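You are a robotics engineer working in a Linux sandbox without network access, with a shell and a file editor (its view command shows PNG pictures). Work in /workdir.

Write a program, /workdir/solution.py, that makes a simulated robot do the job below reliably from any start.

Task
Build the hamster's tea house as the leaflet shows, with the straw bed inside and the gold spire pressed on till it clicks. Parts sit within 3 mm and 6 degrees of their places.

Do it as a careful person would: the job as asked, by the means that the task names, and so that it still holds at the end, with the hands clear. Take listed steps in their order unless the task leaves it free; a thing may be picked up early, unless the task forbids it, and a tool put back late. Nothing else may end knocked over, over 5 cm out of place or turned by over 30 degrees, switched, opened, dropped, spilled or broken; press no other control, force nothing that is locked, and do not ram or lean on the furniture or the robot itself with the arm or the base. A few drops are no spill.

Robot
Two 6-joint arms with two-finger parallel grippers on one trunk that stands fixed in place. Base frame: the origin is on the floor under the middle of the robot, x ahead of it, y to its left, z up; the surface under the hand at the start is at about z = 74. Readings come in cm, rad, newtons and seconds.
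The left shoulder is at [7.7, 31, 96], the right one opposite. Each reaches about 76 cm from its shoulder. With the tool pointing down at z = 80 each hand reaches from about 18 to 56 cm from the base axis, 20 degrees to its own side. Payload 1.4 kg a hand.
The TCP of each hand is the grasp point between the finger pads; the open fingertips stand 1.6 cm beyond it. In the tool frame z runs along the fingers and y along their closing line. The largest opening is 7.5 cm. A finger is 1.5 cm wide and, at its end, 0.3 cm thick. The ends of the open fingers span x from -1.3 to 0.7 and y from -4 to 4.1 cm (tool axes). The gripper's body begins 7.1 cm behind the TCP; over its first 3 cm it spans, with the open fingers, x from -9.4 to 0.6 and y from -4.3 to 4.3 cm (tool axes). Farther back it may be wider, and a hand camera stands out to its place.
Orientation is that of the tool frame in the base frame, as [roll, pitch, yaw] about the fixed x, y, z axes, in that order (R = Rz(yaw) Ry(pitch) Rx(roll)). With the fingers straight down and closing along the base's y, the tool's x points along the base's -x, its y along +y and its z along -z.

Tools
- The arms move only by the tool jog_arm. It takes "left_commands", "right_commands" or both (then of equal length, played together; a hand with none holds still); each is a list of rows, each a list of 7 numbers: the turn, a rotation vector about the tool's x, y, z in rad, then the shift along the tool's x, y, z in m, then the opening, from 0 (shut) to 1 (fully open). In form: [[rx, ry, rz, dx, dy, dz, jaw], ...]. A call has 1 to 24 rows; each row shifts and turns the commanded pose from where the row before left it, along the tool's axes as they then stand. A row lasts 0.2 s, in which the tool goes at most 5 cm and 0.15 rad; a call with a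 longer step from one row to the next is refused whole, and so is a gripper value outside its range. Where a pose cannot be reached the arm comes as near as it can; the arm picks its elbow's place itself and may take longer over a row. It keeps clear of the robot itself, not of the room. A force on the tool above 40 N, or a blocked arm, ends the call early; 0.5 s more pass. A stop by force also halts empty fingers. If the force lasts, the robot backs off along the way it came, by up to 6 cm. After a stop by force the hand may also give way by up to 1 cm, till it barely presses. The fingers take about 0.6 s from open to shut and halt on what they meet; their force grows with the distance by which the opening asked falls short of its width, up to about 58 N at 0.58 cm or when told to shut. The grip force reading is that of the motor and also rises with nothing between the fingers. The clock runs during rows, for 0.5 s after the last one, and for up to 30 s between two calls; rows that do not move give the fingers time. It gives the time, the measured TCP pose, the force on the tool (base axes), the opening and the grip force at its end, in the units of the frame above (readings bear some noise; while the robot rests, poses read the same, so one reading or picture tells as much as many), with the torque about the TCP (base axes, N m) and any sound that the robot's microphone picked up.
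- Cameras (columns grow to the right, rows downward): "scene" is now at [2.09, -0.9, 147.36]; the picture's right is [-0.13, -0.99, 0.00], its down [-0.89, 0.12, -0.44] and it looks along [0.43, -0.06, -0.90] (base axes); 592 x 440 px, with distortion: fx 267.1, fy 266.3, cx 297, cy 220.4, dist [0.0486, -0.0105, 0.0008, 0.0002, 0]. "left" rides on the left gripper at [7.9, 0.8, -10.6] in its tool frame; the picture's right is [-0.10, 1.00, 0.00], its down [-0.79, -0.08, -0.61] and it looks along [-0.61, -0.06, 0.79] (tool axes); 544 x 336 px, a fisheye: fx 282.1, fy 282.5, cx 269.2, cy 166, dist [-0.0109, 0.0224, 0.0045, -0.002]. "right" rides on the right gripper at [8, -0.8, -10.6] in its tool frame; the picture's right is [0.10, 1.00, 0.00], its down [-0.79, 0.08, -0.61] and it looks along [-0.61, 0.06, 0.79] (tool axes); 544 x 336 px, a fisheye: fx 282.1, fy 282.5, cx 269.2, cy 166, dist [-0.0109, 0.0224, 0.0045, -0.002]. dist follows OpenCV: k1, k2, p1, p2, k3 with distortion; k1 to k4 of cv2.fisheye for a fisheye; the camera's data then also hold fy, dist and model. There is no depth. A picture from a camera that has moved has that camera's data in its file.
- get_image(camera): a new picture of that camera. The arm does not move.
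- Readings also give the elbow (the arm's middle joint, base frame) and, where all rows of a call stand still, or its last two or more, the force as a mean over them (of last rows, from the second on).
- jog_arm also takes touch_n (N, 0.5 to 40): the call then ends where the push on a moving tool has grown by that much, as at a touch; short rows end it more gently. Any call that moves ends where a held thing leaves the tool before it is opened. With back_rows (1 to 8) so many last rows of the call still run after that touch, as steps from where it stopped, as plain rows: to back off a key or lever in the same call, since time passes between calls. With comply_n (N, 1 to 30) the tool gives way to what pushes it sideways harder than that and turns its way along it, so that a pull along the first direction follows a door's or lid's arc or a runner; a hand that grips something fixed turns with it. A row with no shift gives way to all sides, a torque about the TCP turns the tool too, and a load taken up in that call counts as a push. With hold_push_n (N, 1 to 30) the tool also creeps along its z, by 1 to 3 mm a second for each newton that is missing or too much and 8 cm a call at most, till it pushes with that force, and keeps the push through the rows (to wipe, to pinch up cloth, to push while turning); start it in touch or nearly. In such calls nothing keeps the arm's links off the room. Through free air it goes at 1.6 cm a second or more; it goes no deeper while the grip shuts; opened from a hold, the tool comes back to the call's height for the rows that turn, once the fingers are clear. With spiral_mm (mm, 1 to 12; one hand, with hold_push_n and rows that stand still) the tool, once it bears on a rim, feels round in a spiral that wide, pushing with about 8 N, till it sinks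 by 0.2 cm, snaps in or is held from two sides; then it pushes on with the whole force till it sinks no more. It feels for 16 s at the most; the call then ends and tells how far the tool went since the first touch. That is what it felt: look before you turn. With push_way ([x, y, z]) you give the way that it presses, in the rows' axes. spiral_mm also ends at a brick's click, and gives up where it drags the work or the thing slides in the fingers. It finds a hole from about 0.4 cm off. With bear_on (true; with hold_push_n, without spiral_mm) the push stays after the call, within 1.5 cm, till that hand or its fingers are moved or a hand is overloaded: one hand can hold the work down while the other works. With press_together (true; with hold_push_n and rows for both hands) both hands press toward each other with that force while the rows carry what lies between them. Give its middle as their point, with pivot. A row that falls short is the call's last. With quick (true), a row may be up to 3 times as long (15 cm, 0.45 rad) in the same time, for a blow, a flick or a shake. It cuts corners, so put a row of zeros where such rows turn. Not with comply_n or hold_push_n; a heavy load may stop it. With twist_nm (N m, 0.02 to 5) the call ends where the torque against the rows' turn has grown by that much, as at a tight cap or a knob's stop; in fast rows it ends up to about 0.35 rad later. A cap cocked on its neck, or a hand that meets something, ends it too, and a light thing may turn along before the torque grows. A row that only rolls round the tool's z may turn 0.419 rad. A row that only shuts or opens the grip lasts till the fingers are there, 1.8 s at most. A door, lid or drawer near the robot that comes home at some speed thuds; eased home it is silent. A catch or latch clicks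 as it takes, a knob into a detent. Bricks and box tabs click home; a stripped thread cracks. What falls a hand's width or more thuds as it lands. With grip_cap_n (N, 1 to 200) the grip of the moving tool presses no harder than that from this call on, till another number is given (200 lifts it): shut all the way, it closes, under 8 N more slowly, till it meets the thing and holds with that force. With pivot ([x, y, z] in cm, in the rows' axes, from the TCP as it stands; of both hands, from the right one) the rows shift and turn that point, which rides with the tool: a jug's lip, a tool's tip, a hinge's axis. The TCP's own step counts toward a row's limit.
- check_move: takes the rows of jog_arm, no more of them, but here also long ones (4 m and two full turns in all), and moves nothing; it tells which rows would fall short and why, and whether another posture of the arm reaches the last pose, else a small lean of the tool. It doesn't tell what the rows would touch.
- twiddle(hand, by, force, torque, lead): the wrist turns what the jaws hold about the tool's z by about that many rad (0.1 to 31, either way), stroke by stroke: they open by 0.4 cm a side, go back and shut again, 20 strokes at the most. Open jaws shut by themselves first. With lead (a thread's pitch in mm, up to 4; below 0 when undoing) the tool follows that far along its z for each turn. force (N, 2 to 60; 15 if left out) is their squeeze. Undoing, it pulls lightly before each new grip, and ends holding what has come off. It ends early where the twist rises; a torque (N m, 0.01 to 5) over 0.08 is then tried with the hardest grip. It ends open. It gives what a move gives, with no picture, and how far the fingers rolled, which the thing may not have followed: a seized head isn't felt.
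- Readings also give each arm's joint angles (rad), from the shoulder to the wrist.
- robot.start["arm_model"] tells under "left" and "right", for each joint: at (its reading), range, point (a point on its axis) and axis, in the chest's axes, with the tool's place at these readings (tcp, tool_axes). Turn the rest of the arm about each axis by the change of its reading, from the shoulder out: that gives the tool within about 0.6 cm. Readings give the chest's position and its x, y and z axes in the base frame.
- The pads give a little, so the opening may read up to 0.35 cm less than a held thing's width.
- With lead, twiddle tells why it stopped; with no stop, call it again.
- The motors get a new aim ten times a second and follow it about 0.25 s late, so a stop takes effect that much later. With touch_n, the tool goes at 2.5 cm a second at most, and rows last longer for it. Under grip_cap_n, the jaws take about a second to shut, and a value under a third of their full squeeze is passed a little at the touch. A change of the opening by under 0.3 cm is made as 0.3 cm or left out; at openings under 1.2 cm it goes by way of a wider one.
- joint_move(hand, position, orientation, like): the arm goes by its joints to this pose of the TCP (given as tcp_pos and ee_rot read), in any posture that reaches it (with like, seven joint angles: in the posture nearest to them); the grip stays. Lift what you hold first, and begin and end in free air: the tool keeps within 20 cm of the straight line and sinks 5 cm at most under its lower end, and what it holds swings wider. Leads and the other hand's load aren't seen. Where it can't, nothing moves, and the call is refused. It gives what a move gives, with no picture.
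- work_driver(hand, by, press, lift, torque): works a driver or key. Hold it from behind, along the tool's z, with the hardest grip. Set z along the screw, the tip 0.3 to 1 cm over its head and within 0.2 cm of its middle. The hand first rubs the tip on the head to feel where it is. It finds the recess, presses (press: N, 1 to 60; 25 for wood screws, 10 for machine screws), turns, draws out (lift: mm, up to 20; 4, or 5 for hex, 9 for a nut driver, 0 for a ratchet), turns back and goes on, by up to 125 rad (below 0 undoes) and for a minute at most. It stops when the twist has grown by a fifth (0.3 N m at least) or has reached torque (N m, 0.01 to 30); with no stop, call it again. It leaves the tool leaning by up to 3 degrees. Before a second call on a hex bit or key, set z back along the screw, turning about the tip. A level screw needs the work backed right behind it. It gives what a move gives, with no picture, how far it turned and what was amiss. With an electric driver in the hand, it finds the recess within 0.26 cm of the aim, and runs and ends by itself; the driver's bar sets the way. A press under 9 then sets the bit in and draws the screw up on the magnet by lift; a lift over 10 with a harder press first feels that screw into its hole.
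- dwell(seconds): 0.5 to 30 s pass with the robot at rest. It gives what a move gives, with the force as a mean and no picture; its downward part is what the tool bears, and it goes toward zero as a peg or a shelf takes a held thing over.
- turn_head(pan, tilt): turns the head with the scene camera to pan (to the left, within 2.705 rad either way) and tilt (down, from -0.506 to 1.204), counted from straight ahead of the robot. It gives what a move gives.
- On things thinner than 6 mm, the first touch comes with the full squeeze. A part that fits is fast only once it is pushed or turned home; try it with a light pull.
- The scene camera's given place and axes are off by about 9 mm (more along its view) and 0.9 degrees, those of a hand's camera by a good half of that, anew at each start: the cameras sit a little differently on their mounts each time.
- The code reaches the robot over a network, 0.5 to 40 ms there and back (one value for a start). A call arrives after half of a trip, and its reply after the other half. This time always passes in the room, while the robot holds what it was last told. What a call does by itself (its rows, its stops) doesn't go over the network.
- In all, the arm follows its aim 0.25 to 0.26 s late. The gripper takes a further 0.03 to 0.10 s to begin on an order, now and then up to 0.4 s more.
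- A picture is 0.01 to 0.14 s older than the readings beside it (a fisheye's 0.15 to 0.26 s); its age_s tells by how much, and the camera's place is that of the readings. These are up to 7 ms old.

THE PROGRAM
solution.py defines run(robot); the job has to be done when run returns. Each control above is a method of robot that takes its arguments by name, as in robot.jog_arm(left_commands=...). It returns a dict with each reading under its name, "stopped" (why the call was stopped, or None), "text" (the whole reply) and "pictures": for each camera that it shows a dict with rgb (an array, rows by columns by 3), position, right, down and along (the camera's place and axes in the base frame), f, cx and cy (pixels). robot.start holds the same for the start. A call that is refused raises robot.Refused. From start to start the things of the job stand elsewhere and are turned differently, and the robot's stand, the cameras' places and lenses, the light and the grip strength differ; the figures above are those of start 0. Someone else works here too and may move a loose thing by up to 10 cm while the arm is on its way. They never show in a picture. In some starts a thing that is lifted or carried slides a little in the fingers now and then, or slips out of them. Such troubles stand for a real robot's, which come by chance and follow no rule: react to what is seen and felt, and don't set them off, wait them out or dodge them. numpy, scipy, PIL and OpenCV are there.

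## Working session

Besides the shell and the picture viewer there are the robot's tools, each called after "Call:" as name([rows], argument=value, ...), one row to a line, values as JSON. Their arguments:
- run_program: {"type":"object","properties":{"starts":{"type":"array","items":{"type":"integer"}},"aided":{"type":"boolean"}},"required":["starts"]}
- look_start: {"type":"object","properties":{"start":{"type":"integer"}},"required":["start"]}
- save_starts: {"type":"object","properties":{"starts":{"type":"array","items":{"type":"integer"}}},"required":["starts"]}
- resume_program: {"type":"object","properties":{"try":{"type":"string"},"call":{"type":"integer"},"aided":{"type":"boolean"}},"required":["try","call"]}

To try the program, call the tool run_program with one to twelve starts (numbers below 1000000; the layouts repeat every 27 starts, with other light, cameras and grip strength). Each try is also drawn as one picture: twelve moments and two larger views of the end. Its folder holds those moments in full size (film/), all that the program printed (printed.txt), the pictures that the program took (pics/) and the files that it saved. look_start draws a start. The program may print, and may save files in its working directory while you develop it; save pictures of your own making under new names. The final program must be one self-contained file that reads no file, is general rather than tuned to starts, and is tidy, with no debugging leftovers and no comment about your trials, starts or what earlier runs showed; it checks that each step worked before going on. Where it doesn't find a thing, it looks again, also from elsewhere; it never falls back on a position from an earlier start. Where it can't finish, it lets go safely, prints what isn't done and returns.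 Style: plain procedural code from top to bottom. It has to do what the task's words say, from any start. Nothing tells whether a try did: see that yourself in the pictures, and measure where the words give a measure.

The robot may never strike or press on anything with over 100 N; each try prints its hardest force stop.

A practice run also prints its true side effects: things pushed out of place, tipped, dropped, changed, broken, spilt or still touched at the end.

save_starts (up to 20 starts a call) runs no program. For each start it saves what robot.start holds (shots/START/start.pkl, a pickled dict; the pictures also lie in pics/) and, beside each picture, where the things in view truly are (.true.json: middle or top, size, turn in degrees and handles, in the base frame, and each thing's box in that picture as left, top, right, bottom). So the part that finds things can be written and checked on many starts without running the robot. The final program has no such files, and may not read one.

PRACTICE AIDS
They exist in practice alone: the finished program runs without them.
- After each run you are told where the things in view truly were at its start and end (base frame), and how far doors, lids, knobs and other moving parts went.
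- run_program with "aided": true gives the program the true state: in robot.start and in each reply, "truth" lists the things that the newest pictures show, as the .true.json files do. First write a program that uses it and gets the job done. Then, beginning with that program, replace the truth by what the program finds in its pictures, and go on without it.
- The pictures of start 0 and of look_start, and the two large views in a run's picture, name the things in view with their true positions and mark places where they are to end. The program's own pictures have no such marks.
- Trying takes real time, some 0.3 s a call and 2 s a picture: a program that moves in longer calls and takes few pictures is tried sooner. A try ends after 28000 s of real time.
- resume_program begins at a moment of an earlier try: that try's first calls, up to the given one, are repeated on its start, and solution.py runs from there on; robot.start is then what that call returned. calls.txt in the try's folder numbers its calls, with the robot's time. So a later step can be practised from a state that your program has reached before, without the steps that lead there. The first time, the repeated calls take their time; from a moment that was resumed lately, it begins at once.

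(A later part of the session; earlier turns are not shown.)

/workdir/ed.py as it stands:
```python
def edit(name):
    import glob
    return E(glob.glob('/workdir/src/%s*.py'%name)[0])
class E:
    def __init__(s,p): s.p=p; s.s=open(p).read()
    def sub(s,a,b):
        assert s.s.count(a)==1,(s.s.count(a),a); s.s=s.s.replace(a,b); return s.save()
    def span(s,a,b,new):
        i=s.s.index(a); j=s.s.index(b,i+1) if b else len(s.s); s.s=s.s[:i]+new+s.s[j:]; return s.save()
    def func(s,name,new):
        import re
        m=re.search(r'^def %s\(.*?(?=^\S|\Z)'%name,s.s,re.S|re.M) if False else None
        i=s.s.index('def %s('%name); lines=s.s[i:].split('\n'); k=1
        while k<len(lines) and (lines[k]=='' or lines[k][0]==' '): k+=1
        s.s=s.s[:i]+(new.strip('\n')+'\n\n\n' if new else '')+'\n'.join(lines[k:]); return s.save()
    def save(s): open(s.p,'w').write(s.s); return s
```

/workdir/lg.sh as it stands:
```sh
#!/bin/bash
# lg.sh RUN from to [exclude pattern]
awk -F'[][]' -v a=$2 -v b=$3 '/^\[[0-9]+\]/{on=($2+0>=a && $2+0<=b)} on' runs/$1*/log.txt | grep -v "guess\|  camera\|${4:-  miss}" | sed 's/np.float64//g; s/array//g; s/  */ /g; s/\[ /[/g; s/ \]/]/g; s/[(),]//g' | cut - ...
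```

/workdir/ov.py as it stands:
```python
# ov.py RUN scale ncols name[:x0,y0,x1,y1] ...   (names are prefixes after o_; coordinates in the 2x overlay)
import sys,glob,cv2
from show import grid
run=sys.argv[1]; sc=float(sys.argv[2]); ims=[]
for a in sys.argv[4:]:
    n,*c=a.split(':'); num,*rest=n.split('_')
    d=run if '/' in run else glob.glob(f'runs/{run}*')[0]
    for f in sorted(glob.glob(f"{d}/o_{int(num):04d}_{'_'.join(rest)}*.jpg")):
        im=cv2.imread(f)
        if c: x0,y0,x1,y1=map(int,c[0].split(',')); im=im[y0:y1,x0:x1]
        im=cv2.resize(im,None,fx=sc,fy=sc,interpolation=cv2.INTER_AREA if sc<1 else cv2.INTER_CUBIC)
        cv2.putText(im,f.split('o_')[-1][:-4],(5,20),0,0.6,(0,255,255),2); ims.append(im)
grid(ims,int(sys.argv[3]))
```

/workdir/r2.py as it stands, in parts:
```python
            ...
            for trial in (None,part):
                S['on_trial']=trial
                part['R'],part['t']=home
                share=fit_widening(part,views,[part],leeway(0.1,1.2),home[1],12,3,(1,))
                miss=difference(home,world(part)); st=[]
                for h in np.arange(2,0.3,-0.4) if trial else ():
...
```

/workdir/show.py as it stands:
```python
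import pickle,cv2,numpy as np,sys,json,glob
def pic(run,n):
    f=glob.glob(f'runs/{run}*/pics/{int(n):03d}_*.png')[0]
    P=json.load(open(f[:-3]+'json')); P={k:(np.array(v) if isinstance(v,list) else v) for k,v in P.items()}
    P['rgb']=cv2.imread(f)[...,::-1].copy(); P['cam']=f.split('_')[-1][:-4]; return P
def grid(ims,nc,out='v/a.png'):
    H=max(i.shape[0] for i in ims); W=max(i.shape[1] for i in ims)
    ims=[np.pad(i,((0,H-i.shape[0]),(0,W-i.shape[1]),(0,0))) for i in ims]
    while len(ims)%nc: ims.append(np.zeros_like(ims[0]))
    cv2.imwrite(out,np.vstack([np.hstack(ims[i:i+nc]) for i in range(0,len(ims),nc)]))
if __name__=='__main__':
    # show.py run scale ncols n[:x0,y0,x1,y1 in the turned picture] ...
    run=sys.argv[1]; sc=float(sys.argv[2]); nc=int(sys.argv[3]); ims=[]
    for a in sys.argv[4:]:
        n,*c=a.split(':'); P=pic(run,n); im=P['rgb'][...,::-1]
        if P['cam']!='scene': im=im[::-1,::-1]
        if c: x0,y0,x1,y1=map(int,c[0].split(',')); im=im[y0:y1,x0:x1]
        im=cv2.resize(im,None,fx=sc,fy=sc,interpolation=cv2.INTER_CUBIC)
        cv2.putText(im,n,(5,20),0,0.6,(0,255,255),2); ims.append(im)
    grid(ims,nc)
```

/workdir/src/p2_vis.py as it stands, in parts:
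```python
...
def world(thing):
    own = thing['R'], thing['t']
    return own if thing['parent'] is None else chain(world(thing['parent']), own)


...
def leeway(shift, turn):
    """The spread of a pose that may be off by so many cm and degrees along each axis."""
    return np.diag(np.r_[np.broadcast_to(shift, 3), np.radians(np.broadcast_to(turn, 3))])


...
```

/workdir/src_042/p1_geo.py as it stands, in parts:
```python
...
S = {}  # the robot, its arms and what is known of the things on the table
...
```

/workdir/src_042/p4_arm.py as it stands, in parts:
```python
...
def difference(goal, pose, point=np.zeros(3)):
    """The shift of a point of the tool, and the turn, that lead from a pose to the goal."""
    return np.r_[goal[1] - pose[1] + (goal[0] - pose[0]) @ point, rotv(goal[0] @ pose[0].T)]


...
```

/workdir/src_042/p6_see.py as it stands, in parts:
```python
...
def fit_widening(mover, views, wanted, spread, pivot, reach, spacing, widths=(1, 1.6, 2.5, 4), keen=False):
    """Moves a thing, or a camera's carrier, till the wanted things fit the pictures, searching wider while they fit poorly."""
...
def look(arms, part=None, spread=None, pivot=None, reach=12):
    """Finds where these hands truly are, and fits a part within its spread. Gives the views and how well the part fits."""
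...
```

```bash
cd /workdir; cat > e.py <<'E'
from ed import edit
e=edit('p2')
e.sub("thing['parent'] is not None or thing is S['on_trial'] for thing in things]","thing['parent'] is not None or thing.get('sunk', False) for thing in things]")
e=edit('p6')
e.sub("fit_widening(part, views, [part], spread, pivot, reach, 3, (1, 2.5), keen)","fit_widening(part, views, [part], spread, pivot, reach, 3, (1,) if part.get('sunk') else (1, 2.5), keen)")
e=edit('p8')
e.sub("""    views, share = look(arms, part, leeway(0.1, 1.2), home[1])
    for height""","""    part['sunk'] = seat[3] > 0  # of a wall that is down in its grooves only the top edge stands out
    views, share = look(arms, part, leeway(0.1, 1.2), home[1])
    part['sunk'] = False
    for height""")
E
python3 e.py; python3 - <<'E'
s=open('/workdir/r2.py').read()
s=s.replace("S['on_trial']=trial","part['sunk']=trial is not None").replace("miss=difference(home,world(part)); st=[]","miss=difference(home,world(part)); st=[]; part['sunk']=False")
open('/workdir/r2.py','w').write(s)
E
(python3 r2.py runs/042_start{318,313,299,323,297,317} > a1.txt 2>&1 &  python3 r2.py runs/033_start{110,134,137,156,138,133} runs/042_start300 > a2.txt 2>&1; wait); cat a1.txt a2.txt | grep '!!'; ./lg.sh 042_start306 520 612 'widen' 200 | cut -c1-150 | head -150
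```

```text
042_start318 535 7 2 0.84 0.84 0.69 (0.05 0.3 st 0.83) !!
042_start318 645 8 2 0.18 0.17 0.39 (0.05 0.1 st 0.39) !!
042_start318 657 8 1 0.22 0.24 0.33 (0.03 0.1 st 0.25) !!
042_start318 853 8 2 0.15 0.13 0.38 (0.03 0.3 st 0.36) !!
042_start318 864 8 1 0.23 0.24 0.33 (0.01 0.2 st 0.25) !!
042_start318 1024 8 2 0.22 0.22 0.41 (0.04 0.2 st 0.39) !!
042_start318 1036 8 1 0.00 0.00 0.30 (0.00 0.2 st 0.27) !!
042_start318 1255 8 2 0.18 0.17 0.39 (0.04 0.2 st 0.31) !!
042_start318 1261 8 1 0.44 0.03 0.45 (0.03 0.7 st 0.44) !!
042_start318 1266 8 1 0.24 0.23 0.27 (0.02 0.2 st 0.25) !!
042_start318 1399 8 2 0.25 0.13 0.35 (0.03 0.4 st 0.32) !!
042_start318 1410 8 1 0.00 0.00 0.33 (0.01 0.3 st 0.25) !!
042_start318 1594 8 2 0.23 0.17 0.35 (0.02 0.5 st 0.33) !!
042_start318 1605 8 1 0.00 0.00 0.42 (0.01 0.2 st 0.25) !!
042_start318 1855 8 2 0.18 0.19 0.35 (0.07 0.5 st 0.32) !!
042_start318 1866 8 1 0.00 0.00 0.43 (0.02 0.2 st 0.25) !!
042_start313 427 7 2 0.81 0.80 0.68 (0.01 0.2 st 0.83) !!
033_start110 491 7 2 0.85 0.86 0.70 (0.03 0.0 st 0.82) !!
033_start156 507 7 2 0.80 0.82 0.64 (0.04 0.3 st 0.79) !!
033_start156 758 8 2 0.43 0.24 0.50 (0.22 2.2 st 0.40) !!
[520] lower 1.57 [0.24 -0.23 -1.57 -0.35 -1.05 -0.19] F [7.5 -6.8 0.5]
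[520] miss [2.7 -2.6 -8. -0.6 -1.2 -0.1] step [0. 18. 0. -21. 0. 0.] push [0. -23. 11. -11. 0. 0.]
[521] lower 0.85 [0.01 -0.03 -0.85 -0.11 -0.88 -0.28] F [-6.5 6.8 -2.1]
[521] miss [0.6 -0.7 -3.5 -0.2 -0.8 -0.2] step [0. 8. 0. -6. 0. 0.] push [0. 18. 0. -13. 0. 0.]
[522] lower 0.49 [-0.07 -0.05 -0.49 -0.2 -1. -0.22] F [-4.4 2.8 -0.4]
[522] miss [0.1 -0.8 -3.5 -0.3 -0.9 -0.1] step [-6. 8. 0. -4. 10. 0.] push [0. 20. 0. -15. 0. 0.]
[523] lower 0.32 [-0.11 0.27 -0.32 -0.3 -0.59 -0.08] F [0.7 0.9 0.9]
[523] miss [-0.2 1.3 -3.5 -0.4 -0.6 -0.1] step [0. 7. 0. 4. 6. 0.] push [-7. 22. 0. -17. 10. 0.]
[524] lower 0.10 [-0.11 0.04 -0.1 -0.8 -0.62 -0.29] F [-2.6 2.9 0.6]
[524] miss [-0.3 -0.1 -2.5 -0.7 -0.6 -0.2] step [0. 5. 0. 0. 0. 0.] push [0. 24. 0. 13. 12. 0.]
[525] lower -0.30 [-0.02 -0.04 0.3 -1.01 -0.96 -0.24] F [-1.7 1.1 0.7]
[528] look ['left' 0.62 [0.02 0.1  -0.05 0.03 0.  -0.05] 'right' 0.35 [-0.01 0.01 -0.01 0.02 -0.04 0.01]]
[528] part wall 0.86 [-0. 0. -0.02 0.05 -0.06 -0.02] t [1.54 5.52 3.04] r [1.6 0.1 90.3]
[528] lowered -0.16 [-0.04 -0.12 0.16 -0.92 -1.05 -0.26]
[531] left follow 6 dq [1. 2. 5. 0. -0. -1.] t [1.41 5.61 13.24]
[534] look ['left' 0.66 [-0.11 -0.21 0.02 -0.03 -0.02 -0.16] 'right' 0.35 [-0.  -0.01 0.  0.01 -0.01 -0.02]]
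[534] part wall 0.82 [-0.01 0. 0. -0.12 -0.09 -0.5] t [1.49 5.4 1.2] r [-0.2 0. 89.5]
[534] stuck at 2.00 0.53 1.96
[534] stuck at 1.60 0.59 1.55
[534] stuck at 1.20 0.67 1.17
[534] stuck at 0.80 0.69 0.79
[534] stuck at 0.40 0.72 0.38
[534] placed 0.82 [0.01 -0. -0. 0.12 0.09 0.5]
[534] ===== step 7 wall robot t 730.60 real 1226.48 cpu 96.21
[534] plan left 2.41 open 2.56 lean 30.00 t [-0.8 23.25 6.5] r [110.4 110.4 -29.6] to t [-2.7 0. 3.2] r [0. 0. 0.] 5.2 2
[536] left follow 19 dq [-1. -4. -1. 5. 11. 10.] t [-0.83 23.42 10.62]
[539] look ['left' 0.82 [0.06 0.16 0.02 0.04 0.05 0.11]]
[539] part wall 0.84 [0. 0.02 -0. -0.15 -0.06 -0.12] t [-0.8 21.52 -0.] r [-0.2 -0.1 -0.1]
[540] left follow 3 dq [1. -5. 5. -7. 4. -0.] t [-0.7 23.38 8.37]
[542] look ['left' 0.78 [-0.04 -0.05 0.01 -0.03 -0.02 0.04]]
[542] part wall 0.82 [-0.01 0.01 0. 0.02 0.08 -0.11] t [-0.81 21.53 0.] r [-0.1 0. -0.2]
[542] miss [0.2 -0.9 -0.8 -0.1 -0. -0.1] step [0. 0. 0. 0. 0. 0.] push [0. 0. 0. 0. 0. 0.]
[543] left follow 3 dq [-1. 1. 4. -5. 1. 2.] t [-0.84 23.27 6.78]
[543] miss [1.4 -0. -2.8 -0.1 -0.3 -0.] step [0. 7. 0. -5. 0. 0.] push [0. 0. 0. 0. 0. 0.]
[544] miss [0.8 0.7 1.9 -0. -0.2 0.] step [0. -5. 0. 0. 5. 0.] push [0. 0. 0. 0. 0. 0.]
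[545] miss [0.1 -0.5 1.6 -0.3 0. -0.1] step [0. -4. 0. 0. 0. 0.] push [0. 0. 0. 0. 0. 0.]
[546] miss [-0.2 -0.8 1.5 -0.3 0. -0.1] step [0. -3. 0. 0. -5. 0.] push [0. 0. 0. 0. 0. 0.]
[547] miss [0.1 -0.6 1.1 -0.1 -0.1 -0.1] step [0. -3. 0. 0. 0. 0.] push [0. 0. 0. 0. 0. 0.]
[548] miss [-0. -0.1 1.1 -0.1 -0. -0.1] step [0. -3. 0. 0. 0. 0.] push [0. 0. 0. 0. 0. 0.]
[549] miss [-0.9 -0.2 -0.4 -0.1 0.1 -0.1] step [0. 0. 0. 0. 0. 0.] push [0. 0. 0. 0. 0. 0.]
[549] grasp miss [-0.1 -0.02 -0.04 -0. 0. -0.]
[550] gap 0.34 force 34.00
[551] left follow 7 dq [0. 7. -5. 4. 1. -0.] t [-0.74 23.34 9.89]
[552] right follow 17 dq [-0. -2. -3. -3. -0. -2.] t [-20.33 -35.97 23.45]
[553] left follow 14 dq [-4. -3. 21. -7. -4. -6.] t [-3.04 1.73 16.52]
[554] watch t [-23.07 -0.26 27.68] r [0. 147. 0.]
[555] right follow 15 dq [-2. -13. -4. 7. 3. 6.] t [-23.18 -0.46 28.06]
[559] look ['left' 0.6 [0.15 0.11 -0.1  0.41 -0.24 0.05] 'right' 0.72 [-0.13 -0.02 -0.04 -0.36 -0.14 0.17]]
[559] part wall 0.86 [-0. -0.01 -0.02 0.03 -0. 0.12] t [-3.06 -0.09 9.77] r [0.4 -0. -1.1]
[559] line up True 0 [0.36 0.09 0.03 -0.4 0.04 1.14]
[559] miss [2.5 0.7 0.1 -0.5 0.1 1.4] step [7. 0. 0. -8. 0. 14.] push [0. 0. 0. 0. 0. 0.]
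[560] miss [1. -0.9 0.1 -0.4 -0.2 0.4] step [0. 0. 0. -7. 0. 0.] push [0. 0. 0. 0. 0. 0.]
[561] miss [-0.7 0.3 -0.3 -0.2 0.3 0.4] step [0. 0. 0. 0. 0. 0.] push [0. 0. 0. 0. 0. 0.]
[564] look ['left' 0.6 [0.02 0.06 -0.01 0.04 -0.02 0.13] 'right' 0.75 [-0.03 0.  -0.02 -0.01 -0.06 0.]]
[564] part wall 0.78 [0. 0. 0. -0.03 0.06 -0.01] t [-2.61 0.1 9.82] r [0.5 -0.2 -0.2]
[564] line up True 1 [-0.09 -0.1 -0.02 -0.45 0.22 0.2]
[564] miss [-0.7 -0.8 -0.1 -0.3 0.1 0.2] step [0. 0. 0. 0. 0. 0.] push [0. 0. 0. 0. 0. 0.]
[564] line up False 0 [-0.01 -0.17 -0.97 -0.81 -0.2 0.2]
[564] miss [1.3 -3. -4.9 -2.2 -1.4 0.2] step [0. -26. 91. -79. -5. 0.] push [0. 0. 0. 0. 0. 0.]
[565] left follow 3 dq [0. 13. -11. 12. 3. 2.] t [-2.69 2. 15.08]
[565] miss [0.2 -1.5 2.1 -0.6 0.1 0.2] step [0. -7. 0. -5. -4. 0.] push [0. 0. 0. 0. 0. 0.]
[566] miss [-2. 0.7 0.7 0. 0.8 0.1] step [0. -3. 0. 6. -3. 0.] push [0. 0. 0. 0. 0. 0.]
[567] miss [0.2 0.9 1.2 -0.1 0.4 0.4] step [0. -5. 0. 0. 4. 7.] push [0. 0. 0. 0. 0. 0.]
[568] miss [-2.9 2. -1.7 -0. 0.8 -0.2] step [0. 5. 0. 12. -3. 0.] push [0. 0. 0. 0. 0. 0.]
[569] miss [0.7 -1.2 0.2 -0.6 -0.2 -0.3] step [0. 0. 0. -5. 0. 0.] push [0. 0. 0. 0. 0. 0.]
[570] miss [-1.9 1.2 -1. -0.2 0.2 -0.3] step [0. 0. 0. 7. 0. 0.] push [0. 0. 0. 0. 0. 0.]
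[571] miss [-0.7 -0.2 -1.1 -0.6 -0.1 -0.3] step [0. 4. 0. 0. 0. 0.] push [0. 0. 0. 0. 0. 0.]
[572] miss [-2.5 1.1 -2.7 -0.3 0.1 -0.3] step [0. 10. 0. 9. -4. 0.] push [0. 0. 0. 0. 0. 0.]
[573] miss [-0.9 0. -1.5 -0.5 -0.4 -0.3] step [0. 6. 0. 3. -3. 0.] push [0. 0. 0. 0. 0. 0.]
[574] miss [2.9 -1.3 1. -0.8 -0.8 -0.] step [0. 0. 0. -11. 3. 0.] push [0. 0. 0. 0. 0. 0.]
[575] miss [-2.1 0.9 1.1 -0.1 0.4 -0.3] step [0. -5. 0. 7. -4. 0.] push [0. 0. 0. 0. 0. 0.]
[579] look ['left' 0.65 [-0.07 0.02 0.01 -0.03 -0.07 -0.04] 'right' 0.74 [-0.02 0.04 -0.02 -0.02 -0.03 0.02]]
[579] part wall 0.90 [0. -0. -0.01 0.02 -0.06 0.01] t [-2.99 -0. 8.43] r [-0.2 0.3 0.]
[579] line up False 1 [0.37 -0.07 0.42 -0.13 -0.75 0.]
[579] miss [3.3 -0.1 1.4 0.1 -0.3 0.] step [0. -8. 0. -7. 8. 0.] push [0. 0. 0. 0. 0. 0.]
[579] miss [5. -0.1 2.1 0.1 -0.3 0.] step [0. -8. 0. -7. 8. 0.] push [0. 0. 0. 0. 0. 0.]
[580] miss [4.4 -1.2 -0.2 0.1 0.1 -0.2] step [0. 0. 0. -8. 5. 0.] push [0. 0. 0. 0. 0. 0.]
[581] miss [1.5 -1.3 -0.4 0.1 0.3 -0.3] step [0. 0. 0. -4. 0. 0.] push [0. 0. 0. 0. 0. 0.]
[582] miss [-0.6 -0.5 -0.6 0.2 0.4 -0.2] step [0. 0. 0. 0. 0. 0.] push [0. 0. 0. 0. 0. 0.]
[585] look ['left' 0.64 [0.05 -0.03 0.01 -0.04 -0.03 0.02] 'right' 0.74 [-0.01 0.01 -0.01 -0.01 -0.02 -0.01]]
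[585] part wall 0.79 [0. -0. -0.01 0.02 0.01 0.01] t [-2.51 -0.06 8.98] r [-0.6 -1.1 0.1]
[585] line up False 2 [-0.11 -0.01 -0.13 0.22 0.7 -0.11]
[585] miss [-1. -0.3 -0.4 0.1 0.4 -0.1] step [0. 0. 0. 0. 0. 0.] push [0. 0. 0. 0. 0. 0.]
[585] lower 5.78 [-0.19 0.06 -5.78 0.58 1.11 -0.11] F [-0.5 0.7 -0.8]
[585] miss [-1. -0.3 -2.8 0.1 0.3 -0.1] step [0. 3. 0. 0. -3. 0.] push [0. 0. 0. 0. 0. 0.]
[586] lower 5.59 [-0.15 0.06 -5.59 0.56 0.89 -0.19] F [-0.7 -0.2 -0.6]
[586] miss [-0.9 -0. -2.8 0.1 0.3 -0.1] step [0. 3. 0. 2. -3. 0.] push [0. 0. 0. 0. 0. 0.]
[587] lower 5.60 [-0.14 -0.01 -5.6 0.43 0.66 -0.2] F [-4.7 4.2 -1.7]
[587] miss [-0.8 -0.8 -2.8 0. 0.1 -0.1] step [0. 3. 0. 0. -5. 0.] push [0. 0. 0. 0. 0. 0.]
[588] lower 5.51 [-0.08 0.06 -5.51 0.53 0.41 -0.06] F [1.2 0.4 0.4]
[588] miss [-0.3 0.1 -2.8 0.1 0.1 -0.] step [0. 3. 0. 0. 0. 0.] push [0. 0. 0. 0. 0. 0.]
[589] lower 5.39 [0.02 0.11 -5.39 0.4 0.33 -0.05] F [2.9 -2.1 1.1]
[589] miss [0.7 0.8 -2.8 0.1 0.1 -0.] step [0. 2. 0. 0. 4. 0.] push [0. 0. 0. 0. 0. 0.]
[590] lower 5.00 [0.11 0.03 -5. -0.02 0.14 -0.05] F [-1.0 2.2 -0.8]
[590] miss [0.9 0.5 -2.8 0. 0.1 -0.] step [0. 2. 0. 0. 4. 0.] push [0. 0. 0. 0. 0. 0.]
[591] lower 4.94 [0.02 -0.08 -4.94 -0.29 0.3 -0.12] F [-3.4 2.3 -1.5]
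[591] miss [0.5 -0.9 -3.5 -0.4 0. -0.1] step [0. 8. 0. -5. 0. 0.] push [0. 0. 0. 0. 0. 0.]
[592] lower 4.55 [0.02 -0.15 -4.55 -0.48 0.08 -0.19] F [-3.7 4.0 -0.2]
[592] miss [0.6 -1.3 -3.5 -0.5 -0.1 -0.1] step [0. 8. 0. -7. -5. 0.] push [0. 20. 0. -11. 0. 0.]
[593] lower 4.24 [-0. -0.1 -4.24 -0.55 -0.11 -0.12] F [-2.5 2.6 0.8]
[593] miss [0.9 -1.5 -8. -0.8 -0.5 -0.1] step [0. 17. 0. -9. -4. 0.] push [0. 22. 0. -13. -11. 0.]
[594] lower 3.16 [0.16 -0.13 -3.16 -1. -0.88 -0.11] F [-3.8 3.6 -0.7]
[594] miss [2.1 -1.8 -8. -1.1 -1. -0.1] step [0. 17. 0. -14. 0. 0.] push [0. 24. 0. -15. -13. 0.]
[595] lower 2.17 [-0.03 0.04 -2.17 -1.19 -1.06 -0.1] F [-2.0 1.6 0.6]
[595] miss [0.9 -0.7 -8. -1.2 -1.2 -0.1] step [0. -48. 125. -104. 0. 0.] push [0. 26. 0. -17. 0. 0.]
[596] lower 0.81 [-0.08 -0.12 -0.81 -0.6 -0.01 -0.12] F [7.5 -5.6 -0.4]
[596] miss [0. -1.3 -3.5 -0.6 -0.2 -0.1] step [0. 8. 0. -5. -7. 0.] push [0. -24. 11. -19. 0. 0.]
[597] lower 0.46 [0. -0.08 -0.46 -0.67 -0.15 -0.03] F [-5.2 4.2 1.0]
[597] miss [0.5 -1. -3.5 -0.6 -0.3 -0.] step [0. 8. 0. -6. 0. 0.] push [0. 20. 0. -21. -11. 0.]
[598] lower 0.17 [-0.12 -0.03 -0.17 -0.61 -0.11 -0.06] F [-4.1 2.6 0.5]
[598] miss [-0.3 -0.6 -3.2 -0.6 -0.3 -0.] step [0. 6. 0. 0. 0. 0.] push [0. 22. 0. -23. 0. 0.]
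[599] lower -0.44 [0.03 -0.12 0.44 -1.04 -0.65 0.03] F [-3.8 3.2 -0.4]
[602] look ['left' 0.62 [0.02 -0.03 0.06 0.1  0.14 -0.17] 'right' 0.73 [0.01 -0.03 -0.  0.02 -0.02 -0.07]]
[602] part wall 0.86 [0. 0. -0. -0. -0.04 0.] t [-2.71 0.12 2.93] r [1.1 0.7 -0.2]
[602] lowered -0.27 [0.01 -0.12 0.27 -1.07 -0.68 0.15]
[605] left follow 6 dq [1. 0. -3. 4. 0. 0.] t [-2.53 1.91 13.67]
[608] look ['left' 0.51 [-0.1  -0.52 -0.05 -0.03 0.24 0.02] 'right' 0.66 [-0.01 -0.  -0.01 0.  -0.01 0.]]
[608] part wall 0.90 [-0.01 0. 0.02 -0.12 0.01 -0.43] t [-2.71 0. 1.22] r [-0.1 0. -0.4]
[608] stuck at 2.00 0.70 1.97
[608] stuck at 1.60 0.85 1.54
[608] stuck at 1.20 0.86 1.15
[608] stuck at 0.80 0.90 0.82
[608] stuck at 0.40 0.87 0.40
[608] placed 0.90 [0.01 -0. -0.02 0.12 -0.01 0.43]
[608] ===== step 8 wall robot t 820.90 real 1444.98 cpu 107.85
[608] plan left 5.82 open 2.56 lean 45.00 t [5.2 33.4 6.45] r [100.8 100.8 -41.8] to t [5.7 0. 3.2] r [0. 0. 0.] 5.2 2
[610] left follow 15 dq [2. -0. -0. 2. 14. 11.] t [5.09 33.69 10.34]
```

```bash
cd /workdir; cat > e.py <<'E'
from ed import edit
e=edit('p6')
e.sub("(1,) if part.get('sunk') else (1, 2.5), keen)","(1, 2.5), keen)")
e=edit('p8')
e.sub("""    part['sunk'] = seat[3] > 0  # of a wall that is down in its grooves only the top edge stands out
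    views, share = look(arms, part, leeway(0.1, 1.2), home[1])
    part['sunk'] = False
""","""    views, share = look(arms, part, leeway(0.1, 1.2), home[1])
""")
e.sub("""            part.update(best)
    miss =""","""            part.update(best)
    if seat[3] and share < 0.6:  # of a wall that is down in its grooves only the top edge shows, and that may be faint
        part.update(R=home[0], t=home[1], sunk=True)
        share, part['sunk'] = fit_widening(part, views, [part], leeway(0.06, 0.6), home[1], 6, 3, (1,)), False
    miss =""")
E
python3 e.py; ./lg.sh 042_start306 395 535 'widen\|miss \|  lower\|follow\|stuck' 200 | cut -c1-150 | head -70;  python3 ov.py 042_start306 0.8 2 466 528 559 608
```

```text
[404] look ['left' 0.73 [0.07 0.05 0.04 -0.04 -0.02 0.08] 'right' 0.75 [0.01 -0.02 0.01 -0.  0.01 -0.01]]
[404] part post 0.59 [0. -0. -0.03 0.05 -0.75 -0.01] t [-2.68 5.42 1.24] r [0.3 0.4 -0.1]
[404] lowered 0.04 [-0.02 -0.02 -0.04 -0.33 -0.39 0.12]
[410] look ['left' 0.77 [-0.06 -0.07 -0.05 -0.05 -0.01 -0.13] 'right' 0.75 [-0.  -0.  0.  0.  0.  0.01]]
[410] part post 0.67 [0.02 0.03 0.03 -0.15 -0.23 -0.44] t [-2.68 5.43 1.23] r [-0.2 -0.2 -0.4]
[410] placed 0.67 [-0.02 -0.03 -0.03 0.15 0.23 0.44]
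[410] ===== step 5 wall robot t 562.00 real 872.55 cpu 70.01
[410] plan right 1.62 open 2.56 lean 22.50 t [-8.2 21.39 6.52] r [-114.9 114.9 22.9] to t [1.5 -5.4 3.2] r [-0. -0. -90.] 5.2 2
[417] look ['right' 0.79 [-0.2  -0.04 -0.31 -0.66 -0.44 0.04]]
[417] part wall 0.87 [-0.01 0. -0. -0.08 -0.02 -0.06] t [-8.21 22.5 -0.] r [-0.1 -0. -0.1]
[420] look ['right' 0.81 [0.08 -0.03 0.  0.03 -0.02 -0.1]]
[420] part wall 0.90 [0.01 0.01 0. 0.2 -0.14 -0.11] t [-8.2 22.51 0.] r [0.1 -0.2 -0.2]
[424] gap 0.34 force 34.20
[427] watch t [-3.53 12.14 17.82] r [81. 105.5 -40.]
[433] look ['right' 0.78 [0.11 0.19 0.11 0.81 -0.02 0.16] 'left' 0.68 [-0.15 -0.05 0.15 -0.11 -0.36 -0.02]]
[433] part wall 0.92 [0.01 -0. 0. -0.01 -0.09 0.03] t [1.45 -5.18 10.26] r [0.1 0.1 -89.]
[433] line up True 0 [0.05 -0.22 -0.46 -0.12 0.04 -0.96]
[437] look ['right' 0.8 [-0.02 -0.02 0.01 0.1  0.08 0.07] 'left' 0.68 [-0.01 0.  0.  0.  -0.02 -0.01]]
[437] part wall 0.93 [0. -0. -0. 0. -0.01 0.07] t [1.45 -5.3 9.79] r [-0.5 0.2 -89.8]
[437] line up True 1 [0.05 -0.1 0.01 0.22 -0.44 -0.16]
[437] line up False 0 [0.18 -0.05 -0.94 0.47 -1.06 -0.16]
[444] look ['right' 0.8 [0.03 -0.12 -0.04 -0.04 0.03 -0.12] 'left' 0.69 [0.  -0.01 0.  0.01 -0.  0.]]
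[444] part wall 0.91 [0.03 0. -0.02 -0.01 0.35 -0.12] t [1.55 -5.41 8.84] r [0.1 -0.4 -89.8]
[444] line up False 1 [0.08 0.06 0.01 0.47 -0.3 -0.21]
[460] look ['right' 0.74 [-0.  0.13 0.01 0.01 -0.1  0.19] 'left' 0.59 [-0.01 -0.01 -0.  -0.01 -0.02 -0.01]]
[460] part wall 0.84 [0.01 0. -0.01 -0.05 0.1 -0.] t [1.31 -5.25 3.2] r [-1.1 0.9 -89.5]
[460] lowered -0.00 [0.19 -0.15 0. 0.13 -1.21 -0.46]
[466] look ['right' 0.74 [-0.01 -0.02 -0.03 0.02 -0.03 -0.09] 'left' 0.52 [-0.  0.01 -0.  -0.01 0.  0.]]
[466] part wall 0.62 [-0. 0.02 0.01 -0.32 -0.07 0.58] t [1.5 -5.38 1.21] r [-0.2 -0.3 -89.4]
[466] placed 0.62 [0. -0.02 -0.01 0.32 0.07 -0.58]
[466] ===== step 6 wall robot t 639.30 real 1015.26 cpu 79.80
[466] plan left 2.16 open 2.56 lean 30.00 t [-8.2 33.67 6.5] r [110.4 110.4 -29.6] to t [1.5 5.4 3.2] r [0. 0. 90.] 5.2 2
[471] look ['left' 0.77 [-0.01 -0.36 -0.06 -0.32 -0.13 0.18]]
[471] part wall 0.96 [0. 0.02 -0. 0.13 -0.08 -0.05] t [-8.2 33.52 -0.] r [0.1 -0.1 -0.]
[474] look ['left' 0.79 [-0.03 -0.14 0.02 -0.07 -0.01 -0.15]]
[474] part wall 0.91 [-0.01 0.01 0. 0.12 0.13 -0.01] t [-8.21 33.53 0.] r [0.3 0.1 -0.1]
[485] gap 0.34 force 33.50
[489] watch t [-3.55 -13.58 18.05] r [-80.7 105.2 40.2]
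[495] look ['left' 0.62 [0.17 0.35 0.04 0.17 -0.28 0.01] 'right' 0.37 [-0.09 0.06 0.09 0.22 0.18 -0.08]]
[495] part wall 0.90 [0.01 0.01 0. 0. -0.02 -0.07] t [1.74 5.88 10.74] r [-0.5 -1.3 89.7]
[495] line up True 0 [-0.24 -0.48 -0.94 -0.54 1.13 0.27]
[501] look ['left' 0.6 [-0.06 -0.06 -0.02 0.02 0.02 -0.08] 'right' 0.38 [-0.01 -0.02 0.01 -0.01 0.  -0.02]]
[501] part wall 0.93 [0. -0. -0.01 0. -0.02 0.03] t [1.54 5.32 9.97] r [-0.3 0.3 89.6]
[501] line up True 1 [-0.04 0.08 -0.17 0.39 -0.03 0.38]
[501] line up False 0 [0.04 0.01 -1.12 0.02 -0.45 0.38]
[508] look ['left' 0.61 [0.09 0.06 0.01 -0.  -0.05 0.12] 'right' 0.38 [-0.  -0.01 0.  -0.01 0.01 -0.01]]
[508] part wall 0.92 [0. -0. -0.01 0.02 -0.01 0.01] t [1.57 5.48 8.71] r [0.1 -0. 90.]
[508] line up False 1 [0.01 -0.15 0.14 -0.44 -0.45 -0.02]
[512] look ['left' 0.61 [0.02 0.02 0.01 0.03 -0.02 0.18] 'right' 0.39 [-0.  -0.  -0.  0.01 0.01 -0.01]]
[512] part wall 0.93 [0. 0. -0.01 -0. 0.01 -0.] t [1.52 5.39 8.72] r [0.1 0.3 89.9]
[512] line up False 2 [0.05 -0.06 0.13 -0.21 -0.64 0.06]
[528] look ['left' 0.62 [0.02 0.1  -0.05 0.03 0.  -0.05] 'right' 0.35 [-0.01 0.01 -0.01 0.02 -0.04 0.01]]
[528] part wall 0.86 [-0. 0. -0.02 0.05 -0.06 -0.02] t [1.54 5.52 3.04] r [1.6 0.1 90.3]
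[528] lowered -0.16 [-0.04 -0.12 0.16 -0.92 -1.05 -0.26]
[534] look ['left' 0.66 [-0.11 -0.21 0.02 -0.03 -0.02 -0.16] 'right' 0.35 [-0.  -0.01 0.  0.01 -0.01 -0.02]]
[534] part wall 0.82 [-0.01 0. 0. -0.12 -0.09 -0.5] t [1.49 5.4 1.2] r [-0.2 0. 89.5]
[534] placed 0.82 [0.01 -0. -0. 0.12 0.09 0.5]
[534] ===== step 7 wall robot t 730.60 real 1226.48 cpu 96.21
[534] plan left 2.41 open 2.56 lean 30.00 t [-0.8 23.25 6.5] r [110.4 110.4 -29.6] to t [-2.7 0. 3.2] r [0. 0. 0.] 5.2 2
```

View /workdir/v/a.png

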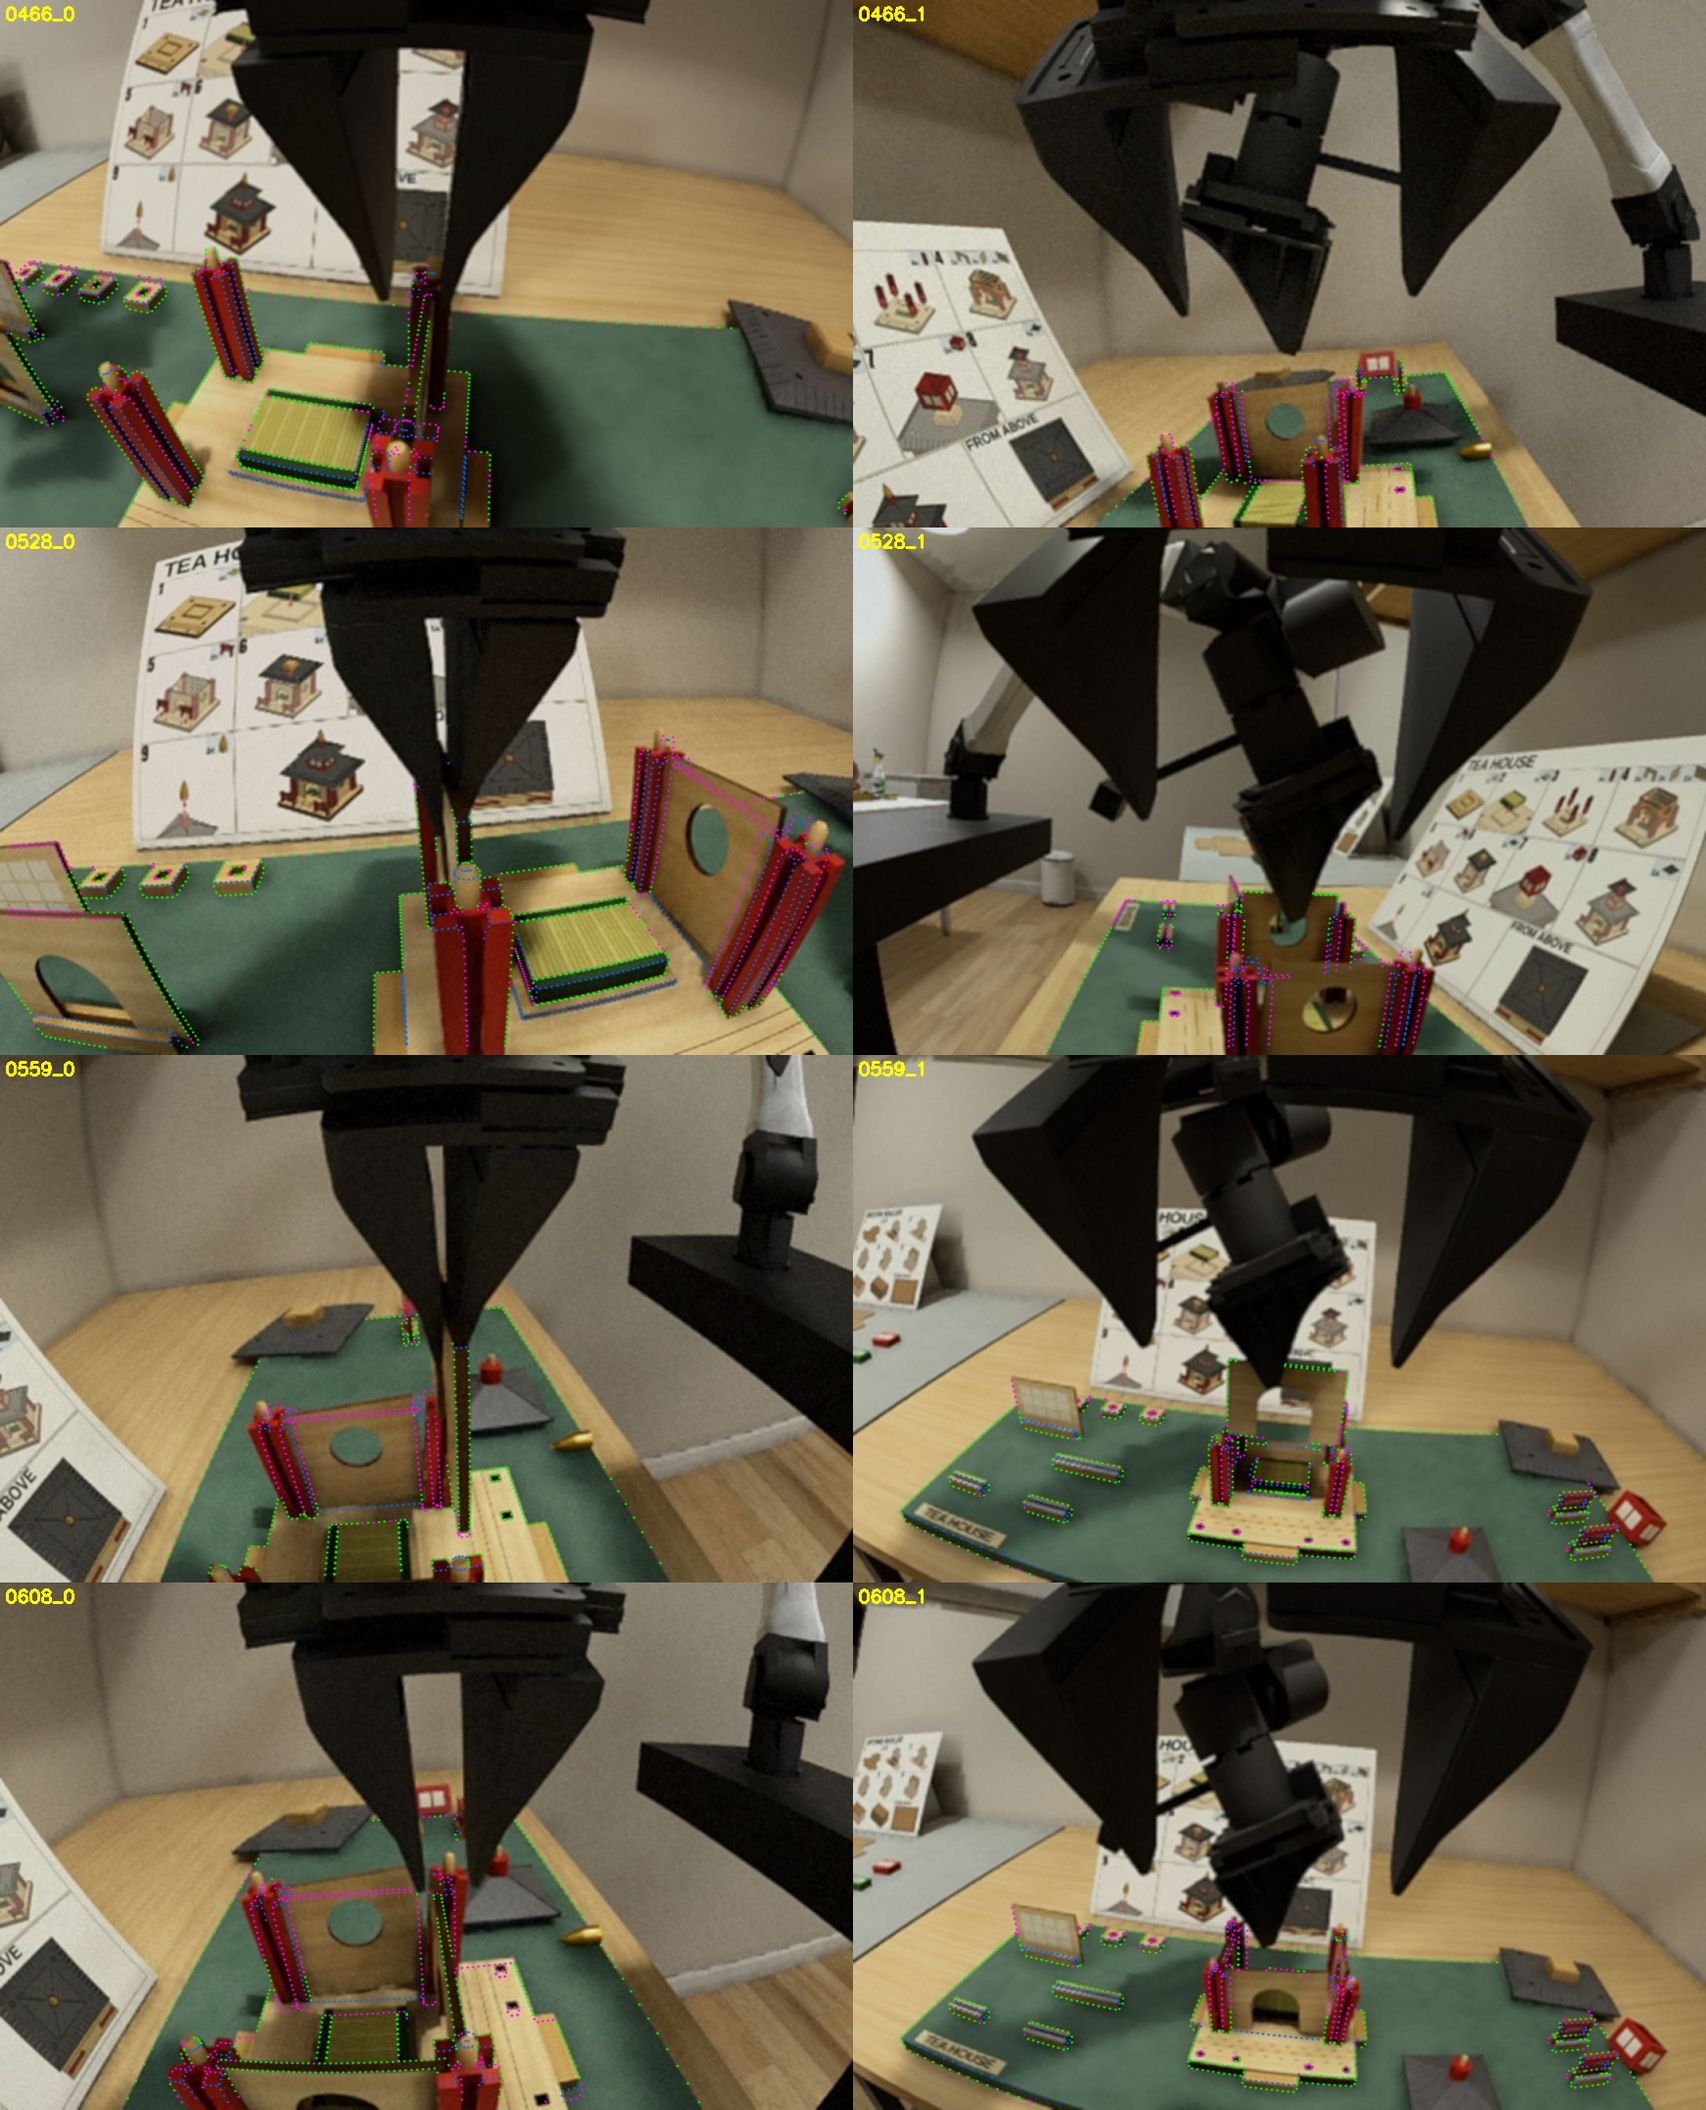

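```bash
cd /workdir; ./lg.sh 042_start306 444 466 'widen\|follow\|stuck' 200 | cut -c1-150;  python3 ov.py 042_start306 2.0 3 444_1:400,350,700,672 460_1:400,350,700,672 466_1:400,350,700,672 444_0:400,300,700,672 460_0:400,300,700,672 466_0:400,300,700,672
```

```text
[444] look ['right' 0.8 [0.03 -0.12 -0.04 -0.04 0.03 -0.12] 'left' 0.69 [0.  -0.01 0.  0.01 -0.  0.]]
[444] part wall 0.91 [0.03 0. -0.02 -0.01 0.35 -0.12] t [1.55 -5.41 8.84] r [0.1 -0.4 -89.8]
[444] line up False 1 [0.08 0.06 0.01 0.47 -0.3 -0.21]
[444] miss [0.8 0.6 0. 0.3 -0.2 -0.1] step [0. 0. 0. 0. 0. 0.] push [0. 0. 0. 0. 0. 0.]
[444] lower 5.64 [-0.05 0.01 -5.64 0.22 0.32 -0.21] F [1.6 0.0 1.5]
[444] miss [0.8 0.6 -2.8 0.2 -0.1 -0.1] step [0. 4. 0. -3. 0. 0.] push [0. 0. 0. 0. 0. 0.]
[445] lower 5.51 [-0.09 -0.01 -5.51 0.22 0.32 -0.21] F [1.1 -0.3 1.8]
[445] miss [-0. 0.3 -2.8 0.2 -0.1 -0.1] step [0. 3. 0. 0. 0. 0.] push [0. 0. 0. 0. 0. 0.]
[446] lower 5.31 [-0.03 0.06 -5.31 0.33 -0.02 -0.11] F [-2.2 -0.8 -1.3]
[446] miss [0.1 0.8 -2.8 0.2 -0.1 -0.1] step [0. 3. 0. 0. 2. 0.] push [0. 0. 0. 0. 0. 0.]
[447] lower 5.14 [0.02 0.05 -5.14 0.38 -0.19 -0.2] F [0.7 0.2 0.3]
[447] miss [0.2 0.6 -2.8 0.2 -0.1 -0.1] step [0. 3. 0. 0. 0. 0.] push [0. 0. 0. 0. 0. 0.]
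[448] lower 5.02 [0.04 0.04 -5.02 0.49 -0.3 -0.22] F [2.3 0.6 0.7]
[448] miss [0.1 0.3 -2.8 0.2 -0.1 -0.1] step [0. 3. 0. 0. 0. 0.] push [0. 0. 0. 0. 0. 0.]
[449] lower 4.88 [0.11 0.04 -4.88 0.49 -0.53 -0.27] F [1.0 -0.5 0.2]
[449] miss [1.4 0.5 -3.5 0.4 -0.6 -0.2] step [0. 9. 0. -7. 0. 0.] push [0. 0. 0. 0. 0. 0.]
[450] lower 4.86 [-0.14 -0.05 -4.86 0.38 -0.08 -0.2] F [-1.1 -0.7 1.2]
[450] miss [-0.3 -0.1 -3.5 0.4 -0.3 -0.1] step [0. 8. 0. 0. 0. 0.] push [0. 19. 0. -16. 0. 0.]
[451] lower 4.50 [-0.07 0.06 -4.5 0.49 -0.59 -0.16] F [-4.6 -1.4 0.7]
[451] miss [0.2 0.6 -3.5 0.4 -0.7 -0.1] step [0. 8. 0. 0. 0. 0.] push [0. 21. 0. 0. 0. 0.]
[452] lower 4.09 [0.01 0.17 -4.09 0.66 -0.99 -0.09] F [-3.8 -1.1 1.1]
[452] miss [1.6 1.7 -8. 0.7 -1.3 -0.1] step [0. -14. 57. -63. 6. 0.] push [0. 23. 0. 0. 0. 0.]
[453] lower 2.82 [0.42 0.03 -2.82 0.01 -1.29 -0.34] F [6.0 2.0 0.7]
[453] miss [4.5 0.9 -8. 0.3 -1.5 -0.2] step [0. 22. 0. -24. -7. 0.] push [0. -17. 15. -16. 16. 0.]
[454] lower 1.79 [0.11 0.08 -1.79 0.39 -1.39 -0.19] F [-2.8 -1.3 1.5]
[454] miss [2.5 1.2 -8. 0.5 -1.6 -0.1] step [0. -13. 59. -70. 0. 0.] push [0. 19. 0. -18. -12. 0.]
[455] lower 0.69 [0.09 0.06 -0.69 0.06 -0.59 -0.15] F [5.9 2.4 0.3]
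[455] miss [1.4 0.7 -3.5 0.2 -0.7 -0.1] step [0. 9. 0. -9. 0. 0.] push [0. -17. 15. -20. 0. 0.]
[456] lower 0.33 [0.17 0.08 -0.33 0.11 -0.88 -0.24] F [-4.4 -1.2 0.1]
[456] miss [2. 0.8 -3.5 0.2 -0.9 -0.2] step [0. 10. 0. -11. 0. 0.] push [0. 19. 0. -22. 0. 0.]
[457] lower -0.10 [0.15 0.05 0.1 0.22 -1.1 -0.26] F [-2.1 -1.3 1.3]
[460] look ['right' 0.74 [-0.  0.13 0.01 0.01 -0.1  0.19] 'left' 0.59 [-0.01 -0.01 -0.  -0.01 -0.02 -0.01]]
[460] part wall 0.84 [0.01 0. -0.01 -0.05 0.1 -0.] t [1.31 -5.25 3.2] r [-1.1 0.9 -89.5]
[460] lowered -0.00 [0.19 -0.15 0. 0.13 -1.21 -0.46]
[466] look ['right' 0.74 [-0.01 -0.02 -0.03 0.02 -0.03 -0.09] 'left' 0.52 [-0.  0.01 -0.  -0.01 0.  0.]]
[466] part wall 0.62 [-0. 0.02 0.01 -0.32 -0.07 0.58] t [1.5 -5.38 1.21] r [-0.2 -0.3 -89.4]
[466] placed 0.62 [0. -0.02 -0.01 0.32 0.07 -0.58]
[466] ===== step 6 wall robot t 639.30 real 1015.26 cpu 79.80
[466] plan left 2.16 open 2.56 lean 30.00 t [-8.2 33.67 6.5] r [110.4 110.4 -29.6] to t [1.5 5.4 3.2] r [0. 0. 90.] 5.2 2
```

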